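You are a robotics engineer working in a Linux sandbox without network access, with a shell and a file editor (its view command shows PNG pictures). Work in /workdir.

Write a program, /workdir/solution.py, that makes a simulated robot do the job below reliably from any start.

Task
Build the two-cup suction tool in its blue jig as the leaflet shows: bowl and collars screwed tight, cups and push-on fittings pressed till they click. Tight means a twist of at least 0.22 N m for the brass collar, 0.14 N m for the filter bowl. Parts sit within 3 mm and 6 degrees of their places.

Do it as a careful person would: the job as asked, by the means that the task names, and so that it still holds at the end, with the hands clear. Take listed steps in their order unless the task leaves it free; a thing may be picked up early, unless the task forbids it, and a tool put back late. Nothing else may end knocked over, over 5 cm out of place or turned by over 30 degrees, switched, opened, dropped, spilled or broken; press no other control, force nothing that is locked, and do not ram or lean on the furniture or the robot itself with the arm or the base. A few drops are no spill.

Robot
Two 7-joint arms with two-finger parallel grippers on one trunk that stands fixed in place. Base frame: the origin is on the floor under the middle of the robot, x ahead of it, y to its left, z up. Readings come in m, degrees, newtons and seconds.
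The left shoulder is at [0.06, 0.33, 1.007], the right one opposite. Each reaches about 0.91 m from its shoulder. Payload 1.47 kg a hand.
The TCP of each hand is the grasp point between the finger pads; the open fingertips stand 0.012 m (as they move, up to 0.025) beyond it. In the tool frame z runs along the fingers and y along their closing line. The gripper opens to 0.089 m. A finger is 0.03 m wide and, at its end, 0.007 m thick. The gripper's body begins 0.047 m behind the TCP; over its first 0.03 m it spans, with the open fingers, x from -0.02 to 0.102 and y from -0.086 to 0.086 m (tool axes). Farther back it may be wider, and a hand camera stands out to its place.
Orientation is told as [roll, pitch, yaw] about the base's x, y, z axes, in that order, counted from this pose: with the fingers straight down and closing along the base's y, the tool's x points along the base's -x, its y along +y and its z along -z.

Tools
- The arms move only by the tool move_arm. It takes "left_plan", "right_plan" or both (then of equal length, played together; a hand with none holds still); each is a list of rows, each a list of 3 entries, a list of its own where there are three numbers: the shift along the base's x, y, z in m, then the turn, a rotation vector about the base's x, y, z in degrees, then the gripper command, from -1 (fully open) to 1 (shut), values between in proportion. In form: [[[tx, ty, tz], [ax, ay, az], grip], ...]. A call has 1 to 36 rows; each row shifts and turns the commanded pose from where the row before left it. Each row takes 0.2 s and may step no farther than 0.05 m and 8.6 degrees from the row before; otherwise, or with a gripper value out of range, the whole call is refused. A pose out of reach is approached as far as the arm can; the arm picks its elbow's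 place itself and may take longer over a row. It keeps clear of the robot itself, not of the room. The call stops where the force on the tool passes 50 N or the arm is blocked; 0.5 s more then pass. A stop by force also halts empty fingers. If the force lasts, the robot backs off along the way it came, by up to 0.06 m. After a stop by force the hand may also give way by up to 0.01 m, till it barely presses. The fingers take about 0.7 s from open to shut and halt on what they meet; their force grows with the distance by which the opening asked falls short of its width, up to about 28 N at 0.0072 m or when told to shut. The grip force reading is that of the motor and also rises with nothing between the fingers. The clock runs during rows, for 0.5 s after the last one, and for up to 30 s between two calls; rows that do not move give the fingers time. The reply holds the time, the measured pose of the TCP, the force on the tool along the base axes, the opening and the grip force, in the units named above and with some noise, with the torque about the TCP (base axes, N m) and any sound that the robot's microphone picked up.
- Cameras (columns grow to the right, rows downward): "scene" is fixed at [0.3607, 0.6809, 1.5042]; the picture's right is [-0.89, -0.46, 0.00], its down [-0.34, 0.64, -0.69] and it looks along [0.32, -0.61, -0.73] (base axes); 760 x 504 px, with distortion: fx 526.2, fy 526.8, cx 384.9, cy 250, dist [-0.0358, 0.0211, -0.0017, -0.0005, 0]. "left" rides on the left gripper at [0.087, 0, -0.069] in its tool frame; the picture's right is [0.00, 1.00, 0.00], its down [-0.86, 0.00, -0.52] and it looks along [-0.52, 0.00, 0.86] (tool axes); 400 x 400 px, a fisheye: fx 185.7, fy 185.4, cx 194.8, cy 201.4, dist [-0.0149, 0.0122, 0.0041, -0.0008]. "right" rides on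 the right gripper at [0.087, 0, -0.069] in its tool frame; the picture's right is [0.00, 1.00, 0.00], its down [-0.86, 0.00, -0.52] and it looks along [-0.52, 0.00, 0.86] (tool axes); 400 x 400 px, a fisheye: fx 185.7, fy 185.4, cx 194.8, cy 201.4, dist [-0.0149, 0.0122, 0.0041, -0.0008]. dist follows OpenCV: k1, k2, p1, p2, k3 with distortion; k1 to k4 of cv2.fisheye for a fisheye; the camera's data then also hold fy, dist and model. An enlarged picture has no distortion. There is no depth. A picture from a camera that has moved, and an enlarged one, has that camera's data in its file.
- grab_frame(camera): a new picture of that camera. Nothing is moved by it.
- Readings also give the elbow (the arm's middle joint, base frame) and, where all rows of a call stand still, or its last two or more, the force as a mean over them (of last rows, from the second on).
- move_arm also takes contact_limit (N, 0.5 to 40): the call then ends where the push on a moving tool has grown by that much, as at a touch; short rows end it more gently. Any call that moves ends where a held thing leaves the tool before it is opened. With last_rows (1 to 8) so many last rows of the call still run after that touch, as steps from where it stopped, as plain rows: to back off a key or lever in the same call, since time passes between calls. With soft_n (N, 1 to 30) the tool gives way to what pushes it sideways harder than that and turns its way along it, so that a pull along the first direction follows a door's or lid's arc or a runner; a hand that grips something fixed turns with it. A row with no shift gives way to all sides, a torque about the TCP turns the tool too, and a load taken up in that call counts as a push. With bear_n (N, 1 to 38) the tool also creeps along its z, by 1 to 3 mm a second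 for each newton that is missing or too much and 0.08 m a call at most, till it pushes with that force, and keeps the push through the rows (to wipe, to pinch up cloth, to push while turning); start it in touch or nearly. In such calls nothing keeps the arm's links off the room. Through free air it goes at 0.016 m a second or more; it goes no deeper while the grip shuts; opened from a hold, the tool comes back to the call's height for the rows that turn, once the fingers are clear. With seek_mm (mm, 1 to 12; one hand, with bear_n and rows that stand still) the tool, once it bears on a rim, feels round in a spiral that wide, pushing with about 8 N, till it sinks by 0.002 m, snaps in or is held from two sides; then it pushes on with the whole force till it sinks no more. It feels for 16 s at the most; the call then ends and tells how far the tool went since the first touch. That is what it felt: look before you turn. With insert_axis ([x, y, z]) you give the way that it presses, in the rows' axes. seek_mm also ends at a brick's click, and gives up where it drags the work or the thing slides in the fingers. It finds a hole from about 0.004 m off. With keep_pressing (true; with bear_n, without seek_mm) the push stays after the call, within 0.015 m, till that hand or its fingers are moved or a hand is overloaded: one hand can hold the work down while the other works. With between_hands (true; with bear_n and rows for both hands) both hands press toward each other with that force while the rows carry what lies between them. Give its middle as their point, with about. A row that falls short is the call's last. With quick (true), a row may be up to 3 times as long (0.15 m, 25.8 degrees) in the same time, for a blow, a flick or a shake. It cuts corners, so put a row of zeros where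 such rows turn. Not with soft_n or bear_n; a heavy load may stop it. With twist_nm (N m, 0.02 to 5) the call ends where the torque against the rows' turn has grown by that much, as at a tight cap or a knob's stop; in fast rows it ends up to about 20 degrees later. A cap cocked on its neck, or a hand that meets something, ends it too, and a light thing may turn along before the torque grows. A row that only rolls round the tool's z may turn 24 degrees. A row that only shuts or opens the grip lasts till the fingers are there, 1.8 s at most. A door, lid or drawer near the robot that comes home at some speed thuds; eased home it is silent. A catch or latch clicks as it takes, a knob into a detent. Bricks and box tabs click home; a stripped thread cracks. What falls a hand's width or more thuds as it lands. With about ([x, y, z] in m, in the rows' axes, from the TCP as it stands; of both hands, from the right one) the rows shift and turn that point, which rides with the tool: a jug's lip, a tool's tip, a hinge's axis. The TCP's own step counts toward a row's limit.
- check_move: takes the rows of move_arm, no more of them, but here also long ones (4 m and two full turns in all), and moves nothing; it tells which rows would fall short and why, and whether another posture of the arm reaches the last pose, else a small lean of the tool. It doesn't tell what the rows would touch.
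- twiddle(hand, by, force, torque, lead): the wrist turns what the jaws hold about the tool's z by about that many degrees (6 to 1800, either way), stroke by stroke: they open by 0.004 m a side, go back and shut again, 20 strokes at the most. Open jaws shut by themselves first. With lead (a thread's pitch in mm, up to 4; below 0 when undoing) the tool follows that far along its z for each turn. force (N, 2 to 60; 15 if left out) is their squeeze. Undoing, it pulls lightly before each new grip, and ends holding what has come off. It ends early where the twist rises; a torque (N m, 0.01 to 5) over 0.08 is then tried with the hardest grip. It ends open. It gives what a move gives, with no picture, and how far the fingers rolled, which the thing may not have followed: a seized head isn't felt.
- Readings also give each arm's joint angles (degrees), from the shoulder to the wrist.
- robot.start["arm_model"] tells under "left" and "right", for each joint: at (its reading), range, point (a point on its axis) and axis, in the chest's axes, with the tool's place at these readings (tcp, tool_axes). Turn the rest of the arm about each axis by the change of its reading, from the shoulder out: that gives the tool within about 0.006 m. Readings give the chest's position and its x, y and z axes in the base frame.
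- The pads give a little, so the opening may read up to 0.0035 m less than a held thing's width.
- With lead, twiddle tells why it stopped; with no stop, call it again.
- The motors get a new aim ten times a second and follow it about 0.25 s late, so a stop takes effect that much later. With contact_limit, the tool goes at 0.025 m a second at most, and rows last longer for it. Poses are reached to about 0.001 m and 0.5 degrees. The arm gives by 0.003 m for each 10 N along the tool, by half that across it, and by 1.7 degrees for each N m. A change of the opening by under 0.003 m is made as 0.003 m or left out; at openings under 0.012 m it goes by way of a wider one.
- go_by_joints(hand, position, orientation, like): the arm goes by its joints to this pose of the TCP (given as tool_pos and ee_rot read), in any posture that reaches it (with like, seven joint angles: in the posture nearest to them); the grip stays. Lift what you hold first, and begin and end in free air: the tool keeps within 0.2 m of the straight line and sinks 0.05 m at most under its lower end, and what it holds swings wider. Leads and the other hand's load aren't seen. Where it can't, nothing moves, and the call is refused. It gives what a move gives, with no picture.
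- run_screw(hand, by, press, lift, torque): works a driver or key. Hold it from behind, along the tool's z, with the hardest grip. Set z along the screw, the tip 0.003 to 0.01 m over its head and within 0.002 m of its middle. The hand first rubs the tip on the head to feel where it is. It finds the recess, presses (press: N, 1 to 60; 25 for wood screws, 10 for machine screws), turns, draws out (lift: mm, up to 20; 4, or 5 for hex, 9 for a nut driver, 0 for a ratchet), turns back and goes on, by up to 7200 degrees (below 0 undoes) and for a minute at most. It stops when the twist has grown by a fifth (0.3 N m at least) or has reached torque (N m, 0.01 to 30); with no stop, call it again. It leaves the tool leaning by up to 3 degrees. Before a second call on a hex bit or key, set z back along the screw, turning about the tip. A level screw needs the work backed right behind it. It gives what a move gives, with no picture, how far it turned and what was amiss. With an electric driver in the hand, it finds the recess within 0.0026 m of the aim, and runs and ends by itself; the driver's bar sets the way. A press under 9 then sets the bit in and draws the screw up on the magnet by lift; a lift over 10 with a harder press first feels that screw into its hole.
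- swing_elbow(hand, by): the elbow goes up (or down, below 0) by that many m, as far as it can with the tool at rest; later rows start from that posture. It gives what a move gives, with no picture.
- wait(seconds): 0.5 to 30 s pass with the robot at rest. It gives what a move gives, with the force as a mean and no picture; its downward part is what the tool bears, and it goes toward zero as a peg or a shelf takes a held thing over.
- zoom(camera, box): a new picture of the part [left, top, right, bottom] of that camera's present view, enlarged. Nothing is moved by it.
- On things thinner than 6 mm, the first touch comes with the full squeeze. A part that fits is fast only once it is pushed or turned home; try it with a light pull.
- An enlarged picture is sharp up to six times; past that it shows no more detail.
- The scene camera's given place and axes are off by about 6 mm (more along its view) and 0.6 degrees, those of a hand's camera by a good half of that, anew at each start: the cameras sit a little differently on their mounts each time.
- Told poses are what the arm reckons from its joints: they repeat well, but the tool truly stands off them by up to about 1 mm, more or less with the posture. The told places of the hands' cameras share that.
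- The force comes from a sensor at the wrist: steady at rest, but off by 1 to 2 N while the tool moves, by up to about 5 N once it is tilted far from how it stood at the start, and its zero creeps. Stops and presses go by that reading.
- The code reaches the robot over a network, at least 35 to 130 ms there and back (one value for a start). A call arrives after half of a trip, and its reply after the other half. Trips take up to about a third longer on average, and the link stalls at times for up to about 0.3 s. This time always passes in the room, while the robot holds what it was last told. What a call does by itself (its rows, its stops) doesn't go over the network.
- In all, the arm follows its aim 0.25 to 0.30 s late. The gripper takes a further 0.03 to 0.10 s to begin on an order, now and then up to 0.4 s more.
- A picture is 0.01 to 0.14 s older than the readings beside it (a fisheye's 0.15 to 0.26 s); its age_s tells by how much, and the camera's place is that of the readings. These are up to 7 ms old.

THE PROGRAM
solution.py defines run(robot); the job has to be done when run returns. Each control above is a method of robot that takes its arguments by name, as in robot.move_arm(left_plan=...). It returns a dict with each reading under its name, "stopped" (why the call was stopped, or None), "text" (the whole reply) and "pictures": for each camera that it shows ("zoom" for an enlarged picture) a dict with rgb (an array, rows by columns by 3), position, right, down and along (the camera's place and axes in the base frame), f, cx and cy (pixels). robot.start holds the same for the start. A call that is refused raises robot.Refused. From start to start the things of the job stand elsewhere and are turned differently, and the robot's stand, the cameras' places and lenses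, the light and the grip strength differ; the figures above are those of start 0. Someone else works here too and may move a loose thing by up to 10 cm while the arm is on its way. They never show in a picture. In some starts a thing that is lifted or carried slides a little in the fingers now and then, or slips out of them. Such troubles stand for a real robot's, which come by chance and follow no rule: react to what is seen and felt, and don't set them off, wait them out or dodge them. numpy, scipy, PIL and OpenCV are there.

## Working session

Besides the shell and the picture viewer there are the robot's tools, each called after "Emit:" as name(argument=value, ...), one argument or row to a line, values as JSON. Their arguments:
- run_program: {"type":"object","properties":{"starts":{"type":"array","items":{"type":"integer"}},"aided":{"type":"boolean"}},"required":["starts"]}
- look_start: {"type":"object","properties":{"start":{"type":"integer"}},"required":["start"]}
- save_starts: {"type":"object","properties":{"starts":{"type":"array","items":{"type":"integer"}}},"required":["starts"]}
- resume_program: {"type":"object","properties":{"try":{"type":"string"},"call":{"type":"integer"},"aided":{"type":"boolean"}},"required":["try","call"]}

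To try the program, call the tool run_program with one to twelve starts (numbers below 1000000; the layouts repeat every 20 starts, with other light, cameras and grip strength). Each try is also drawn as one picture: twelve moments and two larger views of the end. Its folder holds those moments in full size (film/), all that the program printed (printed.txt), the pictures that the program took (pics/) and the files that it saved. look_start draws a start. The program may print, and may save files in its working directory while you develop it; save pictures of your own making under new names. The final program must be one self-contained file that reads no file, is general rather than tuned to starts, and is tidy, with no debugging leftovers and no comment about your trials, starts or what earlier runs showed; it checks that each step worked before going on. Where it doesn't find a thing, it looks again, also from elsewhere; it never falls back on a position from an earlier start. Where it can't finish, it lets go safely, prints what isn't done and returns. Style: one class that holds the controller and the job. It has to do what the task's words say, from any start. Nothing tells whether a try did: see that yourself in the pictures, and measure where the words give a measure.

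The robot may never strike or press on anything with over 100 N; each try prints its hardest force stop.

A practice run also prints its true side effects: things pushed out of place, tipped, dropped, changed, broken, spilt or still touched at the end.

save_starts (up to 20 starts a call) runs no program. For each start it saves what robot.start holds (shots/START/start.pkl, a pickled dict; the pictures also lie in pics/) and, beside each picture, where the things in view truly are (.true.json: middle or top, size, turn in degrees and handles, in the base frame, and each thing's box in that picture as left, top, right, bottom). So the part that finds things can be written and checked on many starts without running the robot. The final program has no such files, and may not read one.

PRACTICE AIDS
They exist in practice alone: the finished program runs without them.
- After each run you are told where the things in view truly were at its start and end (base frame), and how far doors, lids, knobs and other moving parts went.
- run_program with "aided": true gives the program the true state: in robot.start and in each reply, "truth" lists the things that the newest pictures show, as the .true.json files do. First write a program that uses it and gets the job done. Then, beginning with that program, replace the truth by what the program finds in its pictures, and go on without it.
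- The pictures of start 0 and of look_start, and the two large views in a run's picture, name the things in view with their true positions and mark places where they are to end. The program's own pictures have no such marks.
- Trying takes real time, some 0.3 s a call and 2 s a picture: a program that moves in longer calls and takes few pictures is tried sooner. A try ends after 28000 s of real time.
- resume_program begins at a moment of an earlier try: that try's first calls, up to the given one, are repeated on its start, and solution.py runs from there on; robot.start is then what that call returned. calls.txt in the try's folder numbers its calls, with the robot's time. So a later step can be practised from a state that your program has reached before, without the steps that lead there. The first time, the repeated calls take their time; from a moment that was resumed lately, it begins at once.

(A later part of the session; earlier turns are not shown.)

Emit:
run_program(
  starts=[200,201,202,203,204,205,206,207,208,209,210,211],
)

```text
start 200: the program ran to its end; ended at 1406 s after 842 calls; force stops 0; side effects: none; picture: runs/065_start200/film.png
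truly, at the start (base frame, m): guide bush middle [0.741, 0.364, 0.748], turned -86.0 degrees; stem spring middle [0.615, 0.33, 0.752], turned -62.0 degrees; stem sleeve middle [0.571, 0.147, 0.753], turned 82.0 degrees; guide bush middle [0.58, -0.223, 0.748], turned 138.0 degrees; stem spring middle [0.527, 0.132, 0.752], turned -135.0 degrees; stem sleeve middle [0.79, 0.083, 0.753], turned -176.0 degrees; filter element middle [0.705, 0.412, 0.755], turned 67.0 degrees; brass collar middle [0.748, 0.302, 0.746], turned -94.0 degrees; bellows cup middle [0.577, 0.233, 0.752], turned 13.0 degrees; brass collar middle [0.777, -0.123, 0.746], turned -43.0 degrees; bellows cup middle [0.68, -0.283, 0.752], turned -157.0 degrees; filter bowl middle [0.584, -0.12, 0.757], turned -148.0 degrees; vacuum sensor middle [0.552, 0.385, 0.752], turned -148.0 degrees; vacuum ejector middle [0.521, 0.005, 0.753], turned 47.0 degrees; bronze silencer middle [0.766, -0.062, 0.749], turned -165.0 degrees; tool bar middle [0.68, 0.09, 0.825], turned -90.0 degrees
truly, at the end (base frame, m): guide bush middle [0.681, 0.215, 0.814], turned -85.0 degrees; stem spring middle [0.68, 0.214, 0.834], turned -64.0 degrees; stem sleeve middle [0.681, 0.215, 0.859], turned 82.0 degrees; guide bush middle [0.68, -0.035, 0.814], turned 137.0 degrees; stem spring middle [0.679, -0.035, 0.834], turned -135.0 degrees; stem sleeve middle [0.68, -0.035, 0.859], turned -176.0 degrees; filter element middle [0.68, 0.15, 0.83], turned 36.0 degrees; brass collar middle [0.68, 0.215, 0.878], turned -104.0 degrees; bellows cup middle [0.68, 0.215, 0.897], turned 13.0 degrees; brass collar middle [0.68, -0.035, 0.878], turned -52.0 degrees; bellows cup middle [0.68, -0.035, 0.897], turned -144.0 degrees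; filter bowl middle [0.68, 0.15, 0.83], turned 70.0 degrees; vacuum sensor middle [0.68, 0.09, 0.824], turned 74.0 degrees; vacuum ejector middle [0.68, 0.03, 0.824], turned -90.0 degrees; bronze silencer middle [0.68, 0.03, 0.846], turned -99.0 degrees
The bowl is tight at 0.19 N m.
Trying again, as the fingers did not close on the silencer.
The collar is tight at 0.43 N m.
The collar is tight at 0.30 N m.
The suction tool is built.

start 201: the program ran to its end; ended at 2003 s after 1133 calls; force stops 0; side effects: none; picture: runs/065_start201/film.png
truly, at the start (base frame, m): guide bush middle [0.543, 0.132, 0.748], turned 31.0 degrees; stem spring middle [0.469, 0.242, 0.752], turned -93.0 degrees; stem sleeve middle [0.545, 0.048, 0.753], turned -41.0 degrees; guide bush middle [0.498, -0.098, 0.748], turned -116.0 degrees; stem spring middle [0.763, -0.048, 0.752], turned 107.0 degrees; stem sleeve middle [0.573, -0.122, 0.753], turned 101.0 degrees; filter element middle [0.65, 0.344, 0.755], turned -97.0 degrees; brass collar middle [0.771, 0.442, 0.746], turned -144.0 degrees; bellows cup middle [0.577, 0.441, 0.752], turned -58.0 degrees; brass collar middle [0.571, -0.054, 0.746], turned -42.0 degrees; bellows cup middle [0.718, -0.194, 0.752], turned 146.0 degrees; filter bowl middle [0.767, 0.128, 0.757], turned -62.0 degrees; vacuum sensor middle [0.645, -0.163, 0.752], turned 15.0 degrees; vacuum ejector middle [0.525, 0.303, 0.753], turned -67.0 degrees; bronze silencer middle [0.77, 0.197, 0.749], turned 46.0 degrees; tool bar middle [0.68, 0.14, 0.825], turned -90.0 degrees
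truly, at the end (base frame, m): guide bush middle [0.68, 0.265, 0.814], turned 32.0 degrees; stem spring middle [0.68, 0.265, 0.834], turned -91.0 degrees; stem sleeve middle [0.68, 0.265, 0.859], turned -42.0 degrees; guide bush middle [0.68, 0.015, 0.814], turned -116.0 degrees; stem spring middle [0.68, 0.016, 0.834], turned 106.0 degrees; stem sleeve middle [0.68, 0.015, 0.859], turned 102.0 degrees; filter element middle [0.679, 0.2, 0.83], turned -100.0 degrees; brass collar middle [0.68, 0.265, 0.878], turned -153.0 degrees; bellows cup middle [0.68, 0.265, 0.897], turned -60.0 degrees; brass collar middle [0.68, 0.015, 0.878], turned -54.0 degrees; bellows cup middle [0.68, 0.015, 0.897], turned 150.0 degrees; filter bowl middle [0.68, 0.2, 0.83], turned -114.0 degrees; vacuum sensor middle [0.68, 0.14, 0.824], turned 129.0 degrees; vacuum ejector middle [0.68, 0.08, 0.824], turned 90.0 degrees; bronze silencer middle [0.68, 0.08, 0.846], turned -65.0 degrees
Trying again, as the fingers met something on their way down to the bowl.
The bowl is tight at 0.21 N m.
Trying again, as the left arm was stopped on its way: stopped in row 14 (left hand): the held thing left the tool; the commanded pose is now the measured one.
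Trying again, as the left arm was stopped on its way: stopped in row 7 (left hand): the held thing left the tool; the commanded pose is now the measured one.
Trying again, as the left arm was stopped on its way: stopped in row 5 (left hand): the held thing left the tool; the commanded pose is now the measured one.
Trying again, as the fingers did not close on the silencer.
The collar is tight at 0.42 N m.
The collar is tight at 0.30 N m.
The suction tool is built.

start 202: the program ran to its end; ended at 1572 s after 990 calls; force stops 0; side effects: none; picture: runs/065_start202/film.png
truly, at the start (base frame, m): guide bush middle [0.638, 0.445, 0.748], turned -87.0 degrees; stem spring middle [0.55, 0.32, 0.752], turned 62.0 degrees; stem sleeve middle [0.723, 0.432, 0.753], turned -174.0 degrees; guide bush middle [0.57, -0.148, 0.748], turned 36.0 degrees; stem spring middle [0.571, 0.16, 0.752], turned -35.0 degrees; stem sleeve middle [0.809, -0.052, 0.753], turned -137.0 degrees; filter element middle [0.616, 0.265, 0.755], turned -177.0 degrees; brass collar middle [0.676, 0.253, 0.746], turned -146.0 degrees; bellows cup middle [0.641, 0.37, 0.752], turned -135.0 degrees; brass collar middle [0.619, 0.104, 0.746], turned -71.0 degrees; bellows cup middle [0.654, -0.094, 0.752], turned 50.0 degrees; filter bowl middle [0.859, 0.288, 0.757], turned -49.0 degrees; vacuum sensor middle [0.689, 0.15, 0.752], turned -126.0 degrees; vacuum ejector middle [0.751, -0.121, 0.753], turned -83.0 degrees; bronze silencer middle [0.677, 0.081, 0.749], turned 101.0 degrees
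truly, at the end (base frame, m): guide bush middle [0.78, 0.265, 0.814], turned -91.0 degrees; stem spring middle [0.78, 0.264, 0.834], turned 62.0 degrees; stem sleeve middle [0.78, 0.265, 0.859], turned -174.0 degrees; guide bush middle [0.779, 0.015, 0.814], turned 64.0 degrees; stem spring middle [0.78, 0.014, 0.834], turned -50.0 degrees; stem sleeve middle [0.78, 0.014, 0.859], turned -167.0 degrees; filter element middle [0.78, 0.199, 0.83], turned -161.0 degrees; brass collar middle [0.78, 0.265, 0.878], turned -157.0 degrees; bellows cup middle [0.78, 0.265, 0.897], turned -135.0 degrees; brass collar middle [0.78, 0.015, 0.878], turned -83.0 degrees; bellows cup middle [0.78, 0.015, 0.897], turned 48.0 degrees; filter bowl middle [0.78, 0.2, 0.83], turned -131.0 degrees; vacuum sensor middle [0.78, 0.14, 0.824], turned 105.0 degrees; vacuum ejector middle [0.78, 0.08, 0.824], turned 90.0 degrees; bronze silencer middle [0.78, 0.08, 0.846], turned -138.0 degrees
The bowl is tight at 0.20 N m.
Trying again, as the right arm was stopped on its way: stopped in row 23 (right hand): the arm was blocked (forearm on something outside); the commanded pose is now the measured one.
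Trying again, as the silencer did not click.
The collar is tight at 0.35 N m.
The collar is tight at 0.43 N m.
The suction tool is built.

start 203: the program ran to its end; ended at 1361 s after 830 calls; force stops 0; side effects: none; picture: runs/065_start203/film.png
truly, at the start (base frame, m): guide bush middle [0.576, 0.466, 0.748], turned -135.0 degrees; stem spring middle [0.492, -0.004, 0.752], turned 158.0 degrees; stem sleeve middle [0.456, 0.081, 0.753], turned 1.0 degrees; guide bush middle [0.555, -0.028, 0.748], turned -85.0 degrees; stem spring middle [0.645, -0.215, 0.752], turned -120.0 degrees; stem sleeve middle [0.544, 0.058, 0.753], turned -10.0 degrees; filter element middle [0.664, 0.563, 0.755], turned -77.0 degrees; brass collar middle [0.548, 0.124, 0.746], turned 49.0 degrees; bellows cup middle [0.708, 0.389, 0.752], turned -82.0 degrees; brass collar middle [0.579, -0.365, 0.746], turned -175.0 degrees; bellows cup middle [0.469, -0.1, 0.752], turned -21.0 degrees; filter bowl middle [0.585, -0.165, 0.757], turned -148.0 degrees; vacuum sensor middle [0.428, 0.266, 0.752], turned -111.0 degrees; vacuum ejector middle [0.652, -0.153, 0.753], turned -108.0 degrees; bronze silencer middle [0.64, -0.262, 0.749], turned -82.0 degrees; tool bar middle [0.63, 0.09, 0.825], turned -90.0 degrees
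truly, at the end (base frame, m): guide bush middle [0.629, 0.214, 0.814], turned -135.0 degrees; stem spring middle [0.629, 0.214, 0.834], turned 158.0 degrees; stem sleeve middle [0.629, 0.214, 0.859], turned 0.0 degrees; guide bush middle [0.63, -0.036, 0.814], turned -85.0 degrees; stem spring middle [0.63, -0.035, 0.834], turned -121.0 degrees; stem sleeve middle [0.629, -0.036, 0.859], turned -12.0 degrees; filter element middle [0.629, 0.149, 0.83], turned -76.0 degrees; brass collar middle [0.63, 0.215, 0.878], turned 40.0 degrees; bellows cup middle [0.63, 0.215, 0.897], turned -83.0 degrees; brass collar middle [0.63, -0.035, 0.878], turned 174.0 degrees; bellows cup middle [0.63, -0.035, 0.897], turned -19.0 degrees; filter bowl middle [0.63, 0.15, 0.83], turned 171.0 degrees; vacuum sensor middle [0.63, 0.09, 0.824], turned 148.0 degrees; vacuum ejector middle [0.63, 0.03, 0.824], turned 90.0 degrees; bronze silencer middle [0.63, 0.03, 0.846], turned 107.0 degrees
The bowl is tight at 0.20 N m.
The collar is tight at 0.35 N m.
The collar is tight at 0.43 N m.
The suction tool is built.

start 204: the program ran to its end; ended at 1631 s after 1023 calls; force stops 0; side effects: none; picture: runs/065_start204/film.png
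truly, at the start (base frame, m): guide bush middle [0.543, 0.186, 0.748], turned -25.0 degrees; stem spring middle [0.529, -0.027, 0.752], turned -34.0 degrees; stem sleeve middle [0.778, 0.137, 0.753], turned -3.0 degrees; guide bush middle [0.584, -0.032, 0.748], turned -171.0 degrees; stem spring middle [0.586, -0.315, 0.752], turned 97.0 degrees; stem sleeve middle [0.515, -0.24, 0.753], turned -41.0 degrees; filter element middle [0.564, 0.133, 0.755], turned -13.0 degrees; brass collar middle [0.594, 0.352, 0.746], turned 127.0 degrees; bellows cup middle [0.662, 0.473, 0.752], turned -31.0 degrees; brass collar middle [0.657, -0.341, 0.746], turned -42.0 degrees; bellows cup middle [0.489, -0.36, 0.752], turned 64.0 degrees; filter bowl middle [0.52, 0.355, 0.757], turned 118.0 degrees; vacuum sensor middle [0.783, -0.053, 0.752], turned 80.0 degrees; vacuum ejector middle [0.698, -0.189, 0.753], turned -117.0 degrees; bronze silencer middle [0.565, -0.173, 0.749], turned 166.0 degrees; tool bar middle [0.68, 0.04, 0.825], turned -90.0 degrees
truly, at the end (base frame, m): guide bush middle [0.68, 0.165, 0.814], turned -29.0 degrees; stem spring middle [0.68, 0.165, 0.834], turned -33.0 degrees; stem sleeve middle [0.681, 0.165, 0.859], turned -18.0 degrees; guide bush middle [0.68, -0.085, 0.814], turned -161.0 degrees; stem spring middle [0.68, -0.085, 0.834], turned 99.0 degrees; stem sleeve middle [0.681, -0.085, 0.859], turned -40.0 degrees; filter element middle [0.681, 0.1, 0.83], turned -13.0 degrees; brass collar middle [0.68, 0.165, 0.878], turned 120.0 degrees; bellows cup middle [0.68, 0.165, 0.897], turned -30.0 degrees; brass collar middle [0.681, -0.085, 0.878], turned -37.0 degrees; bellows cup middle [0.681, -0.085, 0.897], turned 149.0 degrees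; filter bowl middle [0.68, 0.1, 0.83], turned -142.0 degrees; vacuum sensor middle [0.68, 0.04, 0.824], turned -169.0 degrees; vacuum ejector middle [0.68, -0.02, 0.824], turned 90.0 degrees; bronze silencer middle [0.68, -0.02, 0.846], turned -30.0 degrees
Trying again, as something is in the way where the bowl is to be put down.
Trying again, as something is in the way where the bowl is to be put down.
Trying again, as something is in the way where the bowl is to be put down.
The bowl is tight at 0.19 N m.
Trying again, as the left arm was stopped on its way: stopped in row 20 (left hand): the held thing left the tool; the commanded pose is now the measured one.
Trying again, as the right arm was stopped on its way: stopped in row 5 (right hand): the held thing left the tool; the commanded pose is now the measured one.
The collar is tight at 0.31 N m.
Trying again, as the right arm was stopped on its way: stopped in row 5 (right hand): the held thing left the tool; the commanded pose is now the measured one.
The collar is tight at 0.30 N m.
Trying again, as the fingers did not close on the cup.
Trying again, as the right arm was stopped on its way: stopped in row 9 (right hand): the held thing left the tool; the commanded pose is now the measured one.
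Trying again, as the right arm was stopped on its way: stopped in row 10 (right hand): the held thing left the tool; the commanded pose is now the measured one.
The suction tool is built.

start 205: the program ran to its end; ended at 1959 s after 1127 calls; force stops 0; side effects: none; picture: runs/065_start205/film.png
truly, at the start (base frame, m): guide bush middle [0.826, 0.32, 0.748], turned 10.0 degrees; stem spring middle [0.447, 0.238, 0.752], turned 0.0 degrees; stem sleeve middle [0.651, 0.425, 0.753], turned -67.0 degrees; guide bush middle [0.474, -0.18, 0.748], turned 83.0 degrees; stem spring middle [0.565, -0.003, 0.752], turned 62.0 degrees; stem sleeve middle [0.742, -0.369, 0.753], turned -83.0 degrees; filter element middle [0.551, 0.392, 0.755], turned -24.0 degrees; brass collar middle [0.506, 0.251, 0.746], turned -6.0 degrees; bellows cup middle [0.499, 0.165, 0.752], turned -179.0 degrees; brass collar middle [0.553, -0.225, 0.746], turned 122.0 degrees; bellows cup middle [0.662, -0.214, 0.752], turned -172.0 degrees; filter bowl middle [0.521, -0.089, 0.757], turned -66.0 degrees; vacuum sensor middle [0.58, 0.119, 0.752], turned -155.0 degrees; vacuum ejector middle [0.582, 0.059, 0.753], turned -111.0 degrees; bronze silencer middle [0.554, -0.316, 0.749], turned -51.0 degrees; tool bar middle [0.68, 0.04, 0.825], turned -90.0 degrees
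truly, at the end (base frame, m): guide bush middle [0.679, 0.165, 0.814], turned -4.0 degrees; stem spring middle [0.679, 0.165, 0.834], turned -1.0 degrees; stem sleeve middle [0.68, 0.165, 0.859], turned -67.0 degrees; guide bush middle [0.68, -0.085, 0.814], turned 86.0 degrees; stem spring middle [0.679, -0.085, 0.834], turned 106.0 degrees; stem sleeve middle [0.68, -0.085, 0.859], turned -83.0 degrees; filter element middle [0.679, 0.1, 0.83], turned -28.0 degrees; brass collar middle [0.679, 0.165, 0.878], turned -17.0 degrees; bellows cup middle [0.679, 0.165, 0.897], turned -180.0 degrees; brass collar middle [0.68, -0.085, 0.878], turned 111.0 degrees; bellows cup middle [0.68, -0.085, 0.897], turned -176.0 degrees; filter bowl middle [0.679, 0.1, 0.83], turned 97.0 degrees; vacuum sensor middle [0.68, 0.04, 0.824], turned 93.0 degrees; vacuum ejector middle [0.68, -0.02, 0.824], turned -90.0 degrees; bronze silencer middle [0.68, -0.02, 0.846], turned 104.0 degrees
Trying again, as no loose bowl is to be seen.
The bowl is tight at 0.20 N m.
The collar is tight at 0.32 N m.
The collar is tight at 0.44 N m.
The suction tool is built.

start 206: the program ran to its end; ended at 2562 s after 1415 calls; force stops 0; side effects: suction bush on the floor; picture: runs/065_start206/film.png
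truly, at the start (base frame, m): guide bush middle [0.511, 0.413, 0.748], turned -141.0 degrees; stem spring middle [0.44, -0.041, 0.752], turned -51.0 degrees; stem sleeve middle [0.512, 0.055, 0.753], turned -176.0 degrees; guide bush middle [0.629, -0.221, 0.748], turned 162.0 degrees; stem spring middle [0.521, -0.29, 0.752], turned -85.0 degrees; stem sleeve middle [0.753, -0.351, 0.753], turned 54.0 degrees; filter element middle [0.477, 0.15, 0.755], turned -109.0 degrees; brass collar middle [0.727, 0.097, 0.746], turned 143.0 degrees; bellows cup middle [0.601, 0.292, 0.752], turned -29.0 degrees; brass collar middle [0.456, -0.3, 0.746], turned 179.0 degrees; bellows cup middle [0.53, -0.232, 0.752], turned -2.0 degrees; filter bowl middle [0.554, -0.154, 0.757], turned 155.0 degrees; vacuum sensor middle [0.426, 0.242, 0.752], turned -109.0 degrees; vacuum ejector middle [0.721, -0.033, 0.753], turned 129.0 degrees; bronze silencer middle [0.398, -0.073, 0.749], turned -91.0 degrees; tool bar middle [0.63, -0.01, 0.825], turned -90.0 degrees
truly, at the end (base frame, m): guide bush middle [0.63, 0.115, 0.814], turned -148.0 degrees; stem spring middle [0.44, -0.041, 0.752], turned -51.0 degrees; stem sleeve middle [0.512, 0.055, 0.753], turned -176.0 degrees; guide bush middle [0.192, 0.008, 0.013], turned -50.0 degrees; stem spring middle [0.521, -0.29, 0.752], turned -85.0 degrees; stem sleeve middle [0.753, -0.351, 0.753], turned 54.0 degrees; filter element middle [0.63, 0.049, 0.83], turned -109.0 degrees; brass collar middle [0.727, 0.097, 0.746], turned 143.0 degrees; bellows cup middle [0.601, 0.292, 0.752], turned -29.0 degrees; brass collar middle [0.456, -0.3, 0.746], turned 179.0 degrees; bellows cup middle [0.53, -0.232, 0.752], turned -2.0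 degrees; filter bowl middle [0.63, 0.05, 0.83], turned 138.0 degrees; vacuum sensor middle [0.63, -0.01, 0.824], turned 106.0 degrees; vacuum ejector middle [0.63, -0.07, 0.824], turned -90.0 degrees; bronze silencer middle [0.63, -0.07, 0.846], turned 135.0 degrees
The bowl is tight at 0.20 N m.
Trying again, as the right arm was stopped on its way: stopped in row 13 (right hand): the held thing left the tool; the commanded pose is now the measured one.
Trying again, as no loose bush is to be seen.
Trying again, as no loose bush is to be seen.
Trying again, as no loose bush is to be seen.
Trying again, as no loose bush is to be seen.
Trying again, as no loose bush is to be seen.
Trying again, as no loose bush is to be seen.
Giving up: no loose bush is to be seen. Not done: bush, spring, spring, sleeve, sleeve, collar, collar, cup, cup, the check of the whole.

start 207: the program ran to its end; ended at 1628 s after 942 calls; force stops 0; side effects: none; picture: runs/065_start207/film.png
truly, at the start (base frame, m): guide bush middle [0.504, -0.08, 0.748], turned 132.0 degrees; stem spring middle [0.471, 0.136, 0.752], turned 125.0 degrees; stem sleeve middle [0.564, 0.382, 0.753], turned 99.0 degrees; guide bush middle [0.477, 0.046, 0.748], turned -50.0 degrees; stem spring middle [0.804, -0.041, 0.752], turned -174.0 degrees; stem sleeve middle [0.616, -0.128, 0.753], turned 56.0 degrees; filter element middle [0.601, 0.248, 0.755], turned -137.0 degrees; brass collar middle [0.787, 0.228, 0.746], turned -177.0 degrees; bellows cup middle [0.763, 0.315, 0.752], turned 113.0 degrees; brass collar middle [0.535, -0.267, 0.746], turned 134.0 degrees; bellows cup middle [0.72, -0.309, 0.752], turned 130.0 degrees; filter bowl middle [0.661, 0.383, 0.757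], turned -18.0 degrees; vacuum sensor middle [0.482, 0.319, 0.752], turned 79.0 degrees; vacuum ejector middle [0.555, 0.119, 0.753], turned -137.0 degrees; bronze silencer middle [0.685, 0.279, 0.749], turned -109.0 degrees; tool bar middle [0.68, 0.09, 0.825], turned -90.0 degrees
truly, at the end (base frame, m): guide bush middle [0.68, -0.035, 0.814], turned 135.0 degrees; stem spring middle [0.68, 0.215, 0.834], turned 124.0 degrees; stem sleeve middle [0.68, 0.215, 0.859], turned 100.0 degrees; guide bush middle [0.68, 0.215, 0.814], turned -43.0 degrees; stem spring middle [0.679, -0.034, 0.834], turned 156.0 degrees; stem sleeve middle [0.68, -0.034, 0.859], turned 57.0 degrees; filter element middle [0.68, 0.15, 0.83], turned -121.0 degrees; brass collar middle [0.68, 0.215, 0.878], turned 174.0 degrees; bellows cup middle [0.68, 0.215, 0.897], turned 112.0 degrees; brass collar middle [0.68, -0.035, 0.878], turned 112.0 degrees; bellows cup middle [0.68, -0.035, 0.897], turned 148.0 degrees; filter bowl middle [0.68, 0.15, 0.83], turned 141.0 degrees; vacuum sensor middle [0.68, 0.09, 0.824], turned -91.0 degrees; vacuum ejector middle [0.68, 0.03, 0.824], turned 90.0 degrees; bronze silencer middle [0.68, 0.03, 0.846], turned 17.0 degrees
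The bowl is tight at 0.20 N m.
The collar is tight at 0.31 N m.
Trying again, as the right arm was stopped on its way: stopped in row 7 (right hand): the held thing left the tool; the commanded pose is now the measured one.
Trying again, as the right arm was stopped on its way: stopped in row 8 (right hand): the held thing left the tool; the commanded pose is now the measured one.
The collar is tight at 0.50 N m.
The suction tool is built.

start 208: the program ran to its end; ended at 1432 s after 886 calls; force stops 0; side effects: none; picture: runs/065_start208/film.png
truly, at the start (base frame, m): guide bush middle [0.505, 0.391, 0.748], turned 67.0 degrees; stem spring middle [0.548, -0.001, 0.752], turned -72.0 degrees; stem sleeve middle [0.469, 0.019, 0.753], turned -13.0 degrees; guide bush middle [0.586, -0.312, 0.748], turned 91.0 degrees; stem spring middle [0.547, -0.118, 0.752], turned -146.0 degrees; stem sleeve middle [0.511, -0.163, 0.753], turned 62.0 degrees; filter element middle [0.827, 0.262, 0.755], turned 152.0 degrees; brass collar middle [0.575, 0.416, 0.746], turned -75.0 degrees; bellows cup middle [0.525, 0.193, 0.752], turned 150.0 degrees; brass collar middle [0.771, -0.28, 0.746], turned 103.0 degrees; bellows cup middle [0.725, -0.38, 0.752], turned 135.0 degrees; filter bowl middle [0.774, -0.017, 0.757], turned -40.0 degrees; vacuum sensor middle [0.588, -0.183, 0.752], turned -115.0 degrees; vacuum ejector middle [0.523, -0.299, 0.753], turned 172.0 degrees; bronze silencer middle [0.591, -0.239, 0.749], turned 79.0 degrees; tool bar middle [0.68, -0.01, 0.825], turned -90.0 degrees
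truly, at the end (base frame, m): guide bush middle [0.68, 0.115, 0.814], turned 63.0 degrees; stem spring middle [0.679, 0.115, 0.834], turned -74.0 degrees; stem sleeve middle [0.68, 0.115, 0.859], turned -12.0 degrees; guide bush middle [0.68, -0.134, 0.814], turned 29.0 degrees; stem spring middle [0.68, -0.134, 0.834], turned -147.0 degrees; stem sleeve middle [0.68, -0.135, 0.859], turned 61.0 degrees; filter element middle [0.68, 0.05, 0.83], turned 167.0 degrees; brass collar middle [0.68, 0.115, 0.878], turned -86.0 degrees; bellows cup middle [0.68, 0.115, 0.897], turned 150.0 degrees; brass collar middle [0.68, -0.135, 0.878], turned 94.0 degrees; bellows cup middle [0.68, -0.135, 0.897], turned 136.0 degrees; filter bowl middle [0.68, 0.05, 0.83], turned 126.0 degrees; vacuum sensor middle [0.68, -0.01, 0.824], turned 91.0 degrees; vacuum ejector middle [0.68, -0.07, 0.824], turned -90.0 degrees; bronze silencer middle [0.68, -0.07, 0.846], turned -77.0 degrees
The bowl is tight at 0.20 N m.
Trying again, as the right arm was stopped on its way: stopped in row 4 (right hand): the held thing left the tool; the commanded pose is now the measured one.
Trying again, as the right arm was stopped on its way: stopped in row 5 (right hand): the held thing left the tool; the commanded pose is now the measured one.
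The collar is tight at 0.34 N m.
The collar is tight at 0.45 N m.
The suction tool is built.

start 209: the program ran to its end; ended at 1426 s after 874 calls; force stops 0; side effects: none; picture: runs/065_start209/film.png
truly, at the start (base frame, m): guide bush middle [0.7, 0.288, 0.748], turned 64.0 degrees; stem spring middle [0.657, 0.475, 0.752], turned 89.0 degrees; stem sleeve middle [0.794, 0.214, 0.753], turned 121.0 degrees; guide bush middle [0.761, -0.255, 0.748], turned -165.0 degrees; stem spring middle [0.516, -0.271, 0.752], turned -77.0 degrees; stem sleeve middle [0.589, -0.058, 0.753], turned -85.0 degrees; filter element middle [0.563, 0.22, 0.755], turned 52.0 degrees; brass collar middle [0.594, 0.133, 0.746], turned -112.0 degrees; bellows cup middle [0.496, 0.19, 0.752], turned -56.0 degrees; brass collar middle [0.615, -0.217, 0.746], turned 8.0 degrees; bellows cup middle [0.64, -0.301, 0.752], turned -94.0 degrees; filter bowl middle [0.565, 0.327, 0.757], turned -108.0 degrees; vacuum sensor middle [0.801, 0.016, 0.752], turned 63.0 degrees; vacuum ejector middle [0.525, 0.05, 0.753], turned 84.0 degrees; bronze silencer middle [0.559, -0.141, 0.749], turned 75.0 degrees; tool bar middle [0.68, 0.04, 0.825], turned -90.0 degrees
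truly, at the end (base frame, m): guide bush middle [0.68, 0.165, 0.814], turned 66.0 degrees; stem spring middle [0.681, 0.165, 0.834], turned 87.0 degrees; stem sleeve middle [0.68, 0.165, 0.859], turned 115.0 degrees; guide bush middle [0.68, -0.085, 0.814], turned -165.0 degrees; stem spring middle [0.68, -0.084, 0.834], turned -78.0 degrees; stem sleeve middle [0.68, -0.085, 0.859], turned -85.0 degrees; filter element middle [0.68, 0.1, 0.83], turned 51.0 degrees; brass collar middle [0.68, 0.165, 0.878], turned -122.0 degrees; bellows cup middle [0.68, 0.165, 0.897], turned -59.0 degrees; brass collar middle [0.68, -0.085, 0.878], turned -1.0 degrees; bellows cup middle [0.68, -0.085, 0.897], turned -94.0 degrees; filter bowl middle [0.68, 0.1, 0.83], turned 68.0 degrees; vacuum sensor middle [0.68, 0.04, 0.824], turned -44.0 degrees; vacuum ejector middle [0.68, -0.02, 0.824], turned -90.0 degrees; bronze silencer middle [0.68, -0.02, 0.846], turned -150.0 degrees
The bowl is tight at 0.20 N m.
Trying again, as the left arm was stopped on its way: stopped in row 6 (left hand): the held thing left the tool; the commanded pose is now the measured one.
Trying again, as the left arm was stopped on its way: stopped in row 9 (left hand): the held thing left the tool; the commanded pose is now the measured one.
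Trying again, as the fingers did not close on the sleeve.
The collar is tight at 0.38 N m.
The collar is tight at 0.35 N m.
The suction tool is built.

start 210: the program ran to its end; ended at 1397 s after 864 calls; force stops 0; side effects: none; picture: runs/065_start210/film.png
truly, at the start (base frame, m): guide bush middle [0.477, 0.441, 0.748], turned 143.0 degrees; stem spring middle [0.679, 0.522, 0.752], turned 108.0 degrees; stem sleeve middle [0.624, 0.292, 0.753], turned 35.0 degrees; guide bush middle [0.484, -0.317, 0.748], turned -96.0 degrees; stem spring middle [0.679, -0.17, 0.752], turned 167.0 degrees; stem sleeve middle [0.762, -0.096, 0.753], turned -65.0 degrees; filter element middle [0.449, 0.048, 0.755], turned 65.0 degrees; brass collar middle [0.547, 0.11, 0.746], turned -180.0 degrees; bellows cup middle [0.714, 0.323, 0.752], turned -81.0 degrees; brass collar middle [0.566, -0.167, 0.746], turned 27.0 degrees; bellows cup middle [0.676, -0.285, 0.752], turned 111.0 degrees; filter bowl middle [0.501, 0.262, 0.757], turned -5.0 degrees; vacuum sensor middle [0.577, -0.266, 0.752], turned 166.0 degrees; vacuum ejector middle [0.543, 0.34, 0.753], turned 159.0 degrees; bronze silencer middle [0.515, -0.254, 0.749], turned -18.0 degrees; tool bar middle [0.68, 0.09, 0.825], turned -90.0 degrees
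truly, at the end (base frame, m): guide bush middle [0.68, 0.215, 0.814], turned 145.0 degrees; stem spring middle [0.68, 0.215, 0.834], turned 108.0 degrees; stem sleeve middle [0.68, 0.215, 0.859], turned 34.0 degrees; guide bush middle [0.68, -0.035, 0.814], turned -99.0 degrees; stem spring middle [0.68, -0.036, 0.834], turned 166.0 degrees; stem sleeve middle [0.68, -0.035, 0.859], turned -64.0 degrees; filter element middle [0.68, 0.15, 0.83], turned 65.0 degrees; brass collar middle [0.68, 0.215, 0.878], turned 155.0 degrees; bellows cup middle [0.68, 0.215, 0.897], turned -79.0 degrees; brass collar middle [0.68, -0.035, 0.878], turned 20.0 degrees; bellows cup middle [0.68, -0.035, 0.897], turned 124.0 degrees; filter bowl middle [0.68, 0.15, 0.83], turned 121.0 degrees; vacuum sensor middle [0.68, 0.09, 0.824], turned -120.0 degrees; vacuum ejector middle [0.68, 0.03, 0.824], turned -90.0 degrees; bronze silencer middle [0.68, 0.03, 0.846], turned 119.0 degrees
The bowl is tight at 0.19 N m.
The collar is tight at 0.34 N m.
The collar is tight at 0.30 N m.
The suction tool is built.

start 211: the program ran to its end; ended at 1636 s after 973 calls; force stops 0; side effects: none; picture: runs/065_start211/film.png
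truly, at the start (base frame, m): guide bush middle [0.589, 0.539, 0.748], turned -170.0 degrees; stem spring middle [0.537, 0.358, 0.752], turned -35.0 degrees; stem sleeve middle [0.607, 0.437, 0.753], turned -6.0 degrees; guide bush middle [0.565, -0.137, 0.748], turned 80.0 degrees; stem spring middle [0.467, -0.051, 0.752], turned -164.0 degrees; stem sleeve middle [0.734, -0.236, 0.753], turned -164.0 degrees; filter element middle [0.5, 0.115, 0.755], turned -11.0 degrees; brass collar middle [0.512, 0.498, 0.746], turned -88.0 degrees; bellows cup middle [0.783, 0.418, 0.752], turned 105.0 degrees; brass collar middle [0.489, 0.059, 0.746], turned 105.0 degrees; bellows cup middle [0.733, -0.079, 0.752], turned 131.0 degrees; filter bowl middle [0.549, -0.079, 0.757], turned 25.0 degrees; vacuum sensor middle [0.799, 0.192, 0.752], turned -57.0 degrees; vacuum ejector middle [0.607, -0.188, 0.753], turned 98.0 degrees; bronze silencer middle [0.595, 0.094, 0.749], turned 21.0 degrees; tool bar middle [0.68, 0.14, 0.825], turned -90.0 degrees
truly, at the end (base frame, m): guide bush middle [0.68, 0.265, 0.814], turned -177.0 degrees; stem spring middle [0.68, 0.264, 0.834], turned -36.0 degrees; stem sleeve middle [0.681, 0.265, 0.859], turned -6.0 degrees; guide bush middle [0.68, 0.015, 0.814], turned 74.0 degrees; stem spring middle [0.68, 0.015, 0.834], turned -163.0 degrees; stem sleeve middle [0.68, 0.015, 0.859], turned -164.0 degrees; filter element middle [0.68, 0.2, 0.83], turned -12.0 degrees; brass collar middle [0.68, 0.265, 0.878], turned -97.0 degrees; bellows cup middle [0.68, 0.265, 0.897], turned 105.0 degrees; brass collar middle [0.68, 0.015, 0.878], turned 95.0 degrees; bellows cup middle [0.68, 0.015, 0.897], turned 129.0 degrees; filter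 bowl middle [0.68, 0.2, 0.83], turned -96.0 degrees; vacuum sensor middle [0.68, 0.14, 0.824], turned -131.0 degrees; vacuum ejector middle [0.68, 0.08, 0.824], turned -91.0 degrees; bronze silencer middle [0.68, 0.08, 0.846], turned -75.0 degrees
The bowl is tight at 0.20 N m.
Trying again, as the fingers did not close on the sensor.
Trying again, as the left arm was stopped on its way: stopped in row 9 (left hand): the held thing left the tool; the commanded pose is now the measured one.
The collar is tight at 0.44 N m.
The collar is tight at 0.30 N m.
The suction tool is built.
```

```bash
cd /workdir; ls runs/065_start206 runs/065_start206/pics | head -30; grep -n "left the tool\|blocked" runs/065_start206/calls.txt runs/065_start202/calls.txt | cut -c1-300; head -5 runs/065_start202/calls.txt | cut -c1-400
```

```text
runs/065_start206:
calls.txt
film
film.png
pics
printed.txt
solution.py

runs/065_start206/pics:
000_left.json
000_left.png
000_right.json
000_right.png
000_scene.json
000_scene.png
006_left.json
006_left.png
007_zoom.json
007_zoom.png
012_zoom.json
012_zoom.png
013_zoom.json
013_zoom.png
018_zoom.json
018_zoom.png
019_zoom.json
019_zoom.png
023_zoom.json
023_zoom.png
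024_zoom.json
1 3.4 s go_by_joints
2 6.8 s go_by_joints
3 6.9 s check_move
4 10.9 s move_arm
5 11.0 s grab_frame
```

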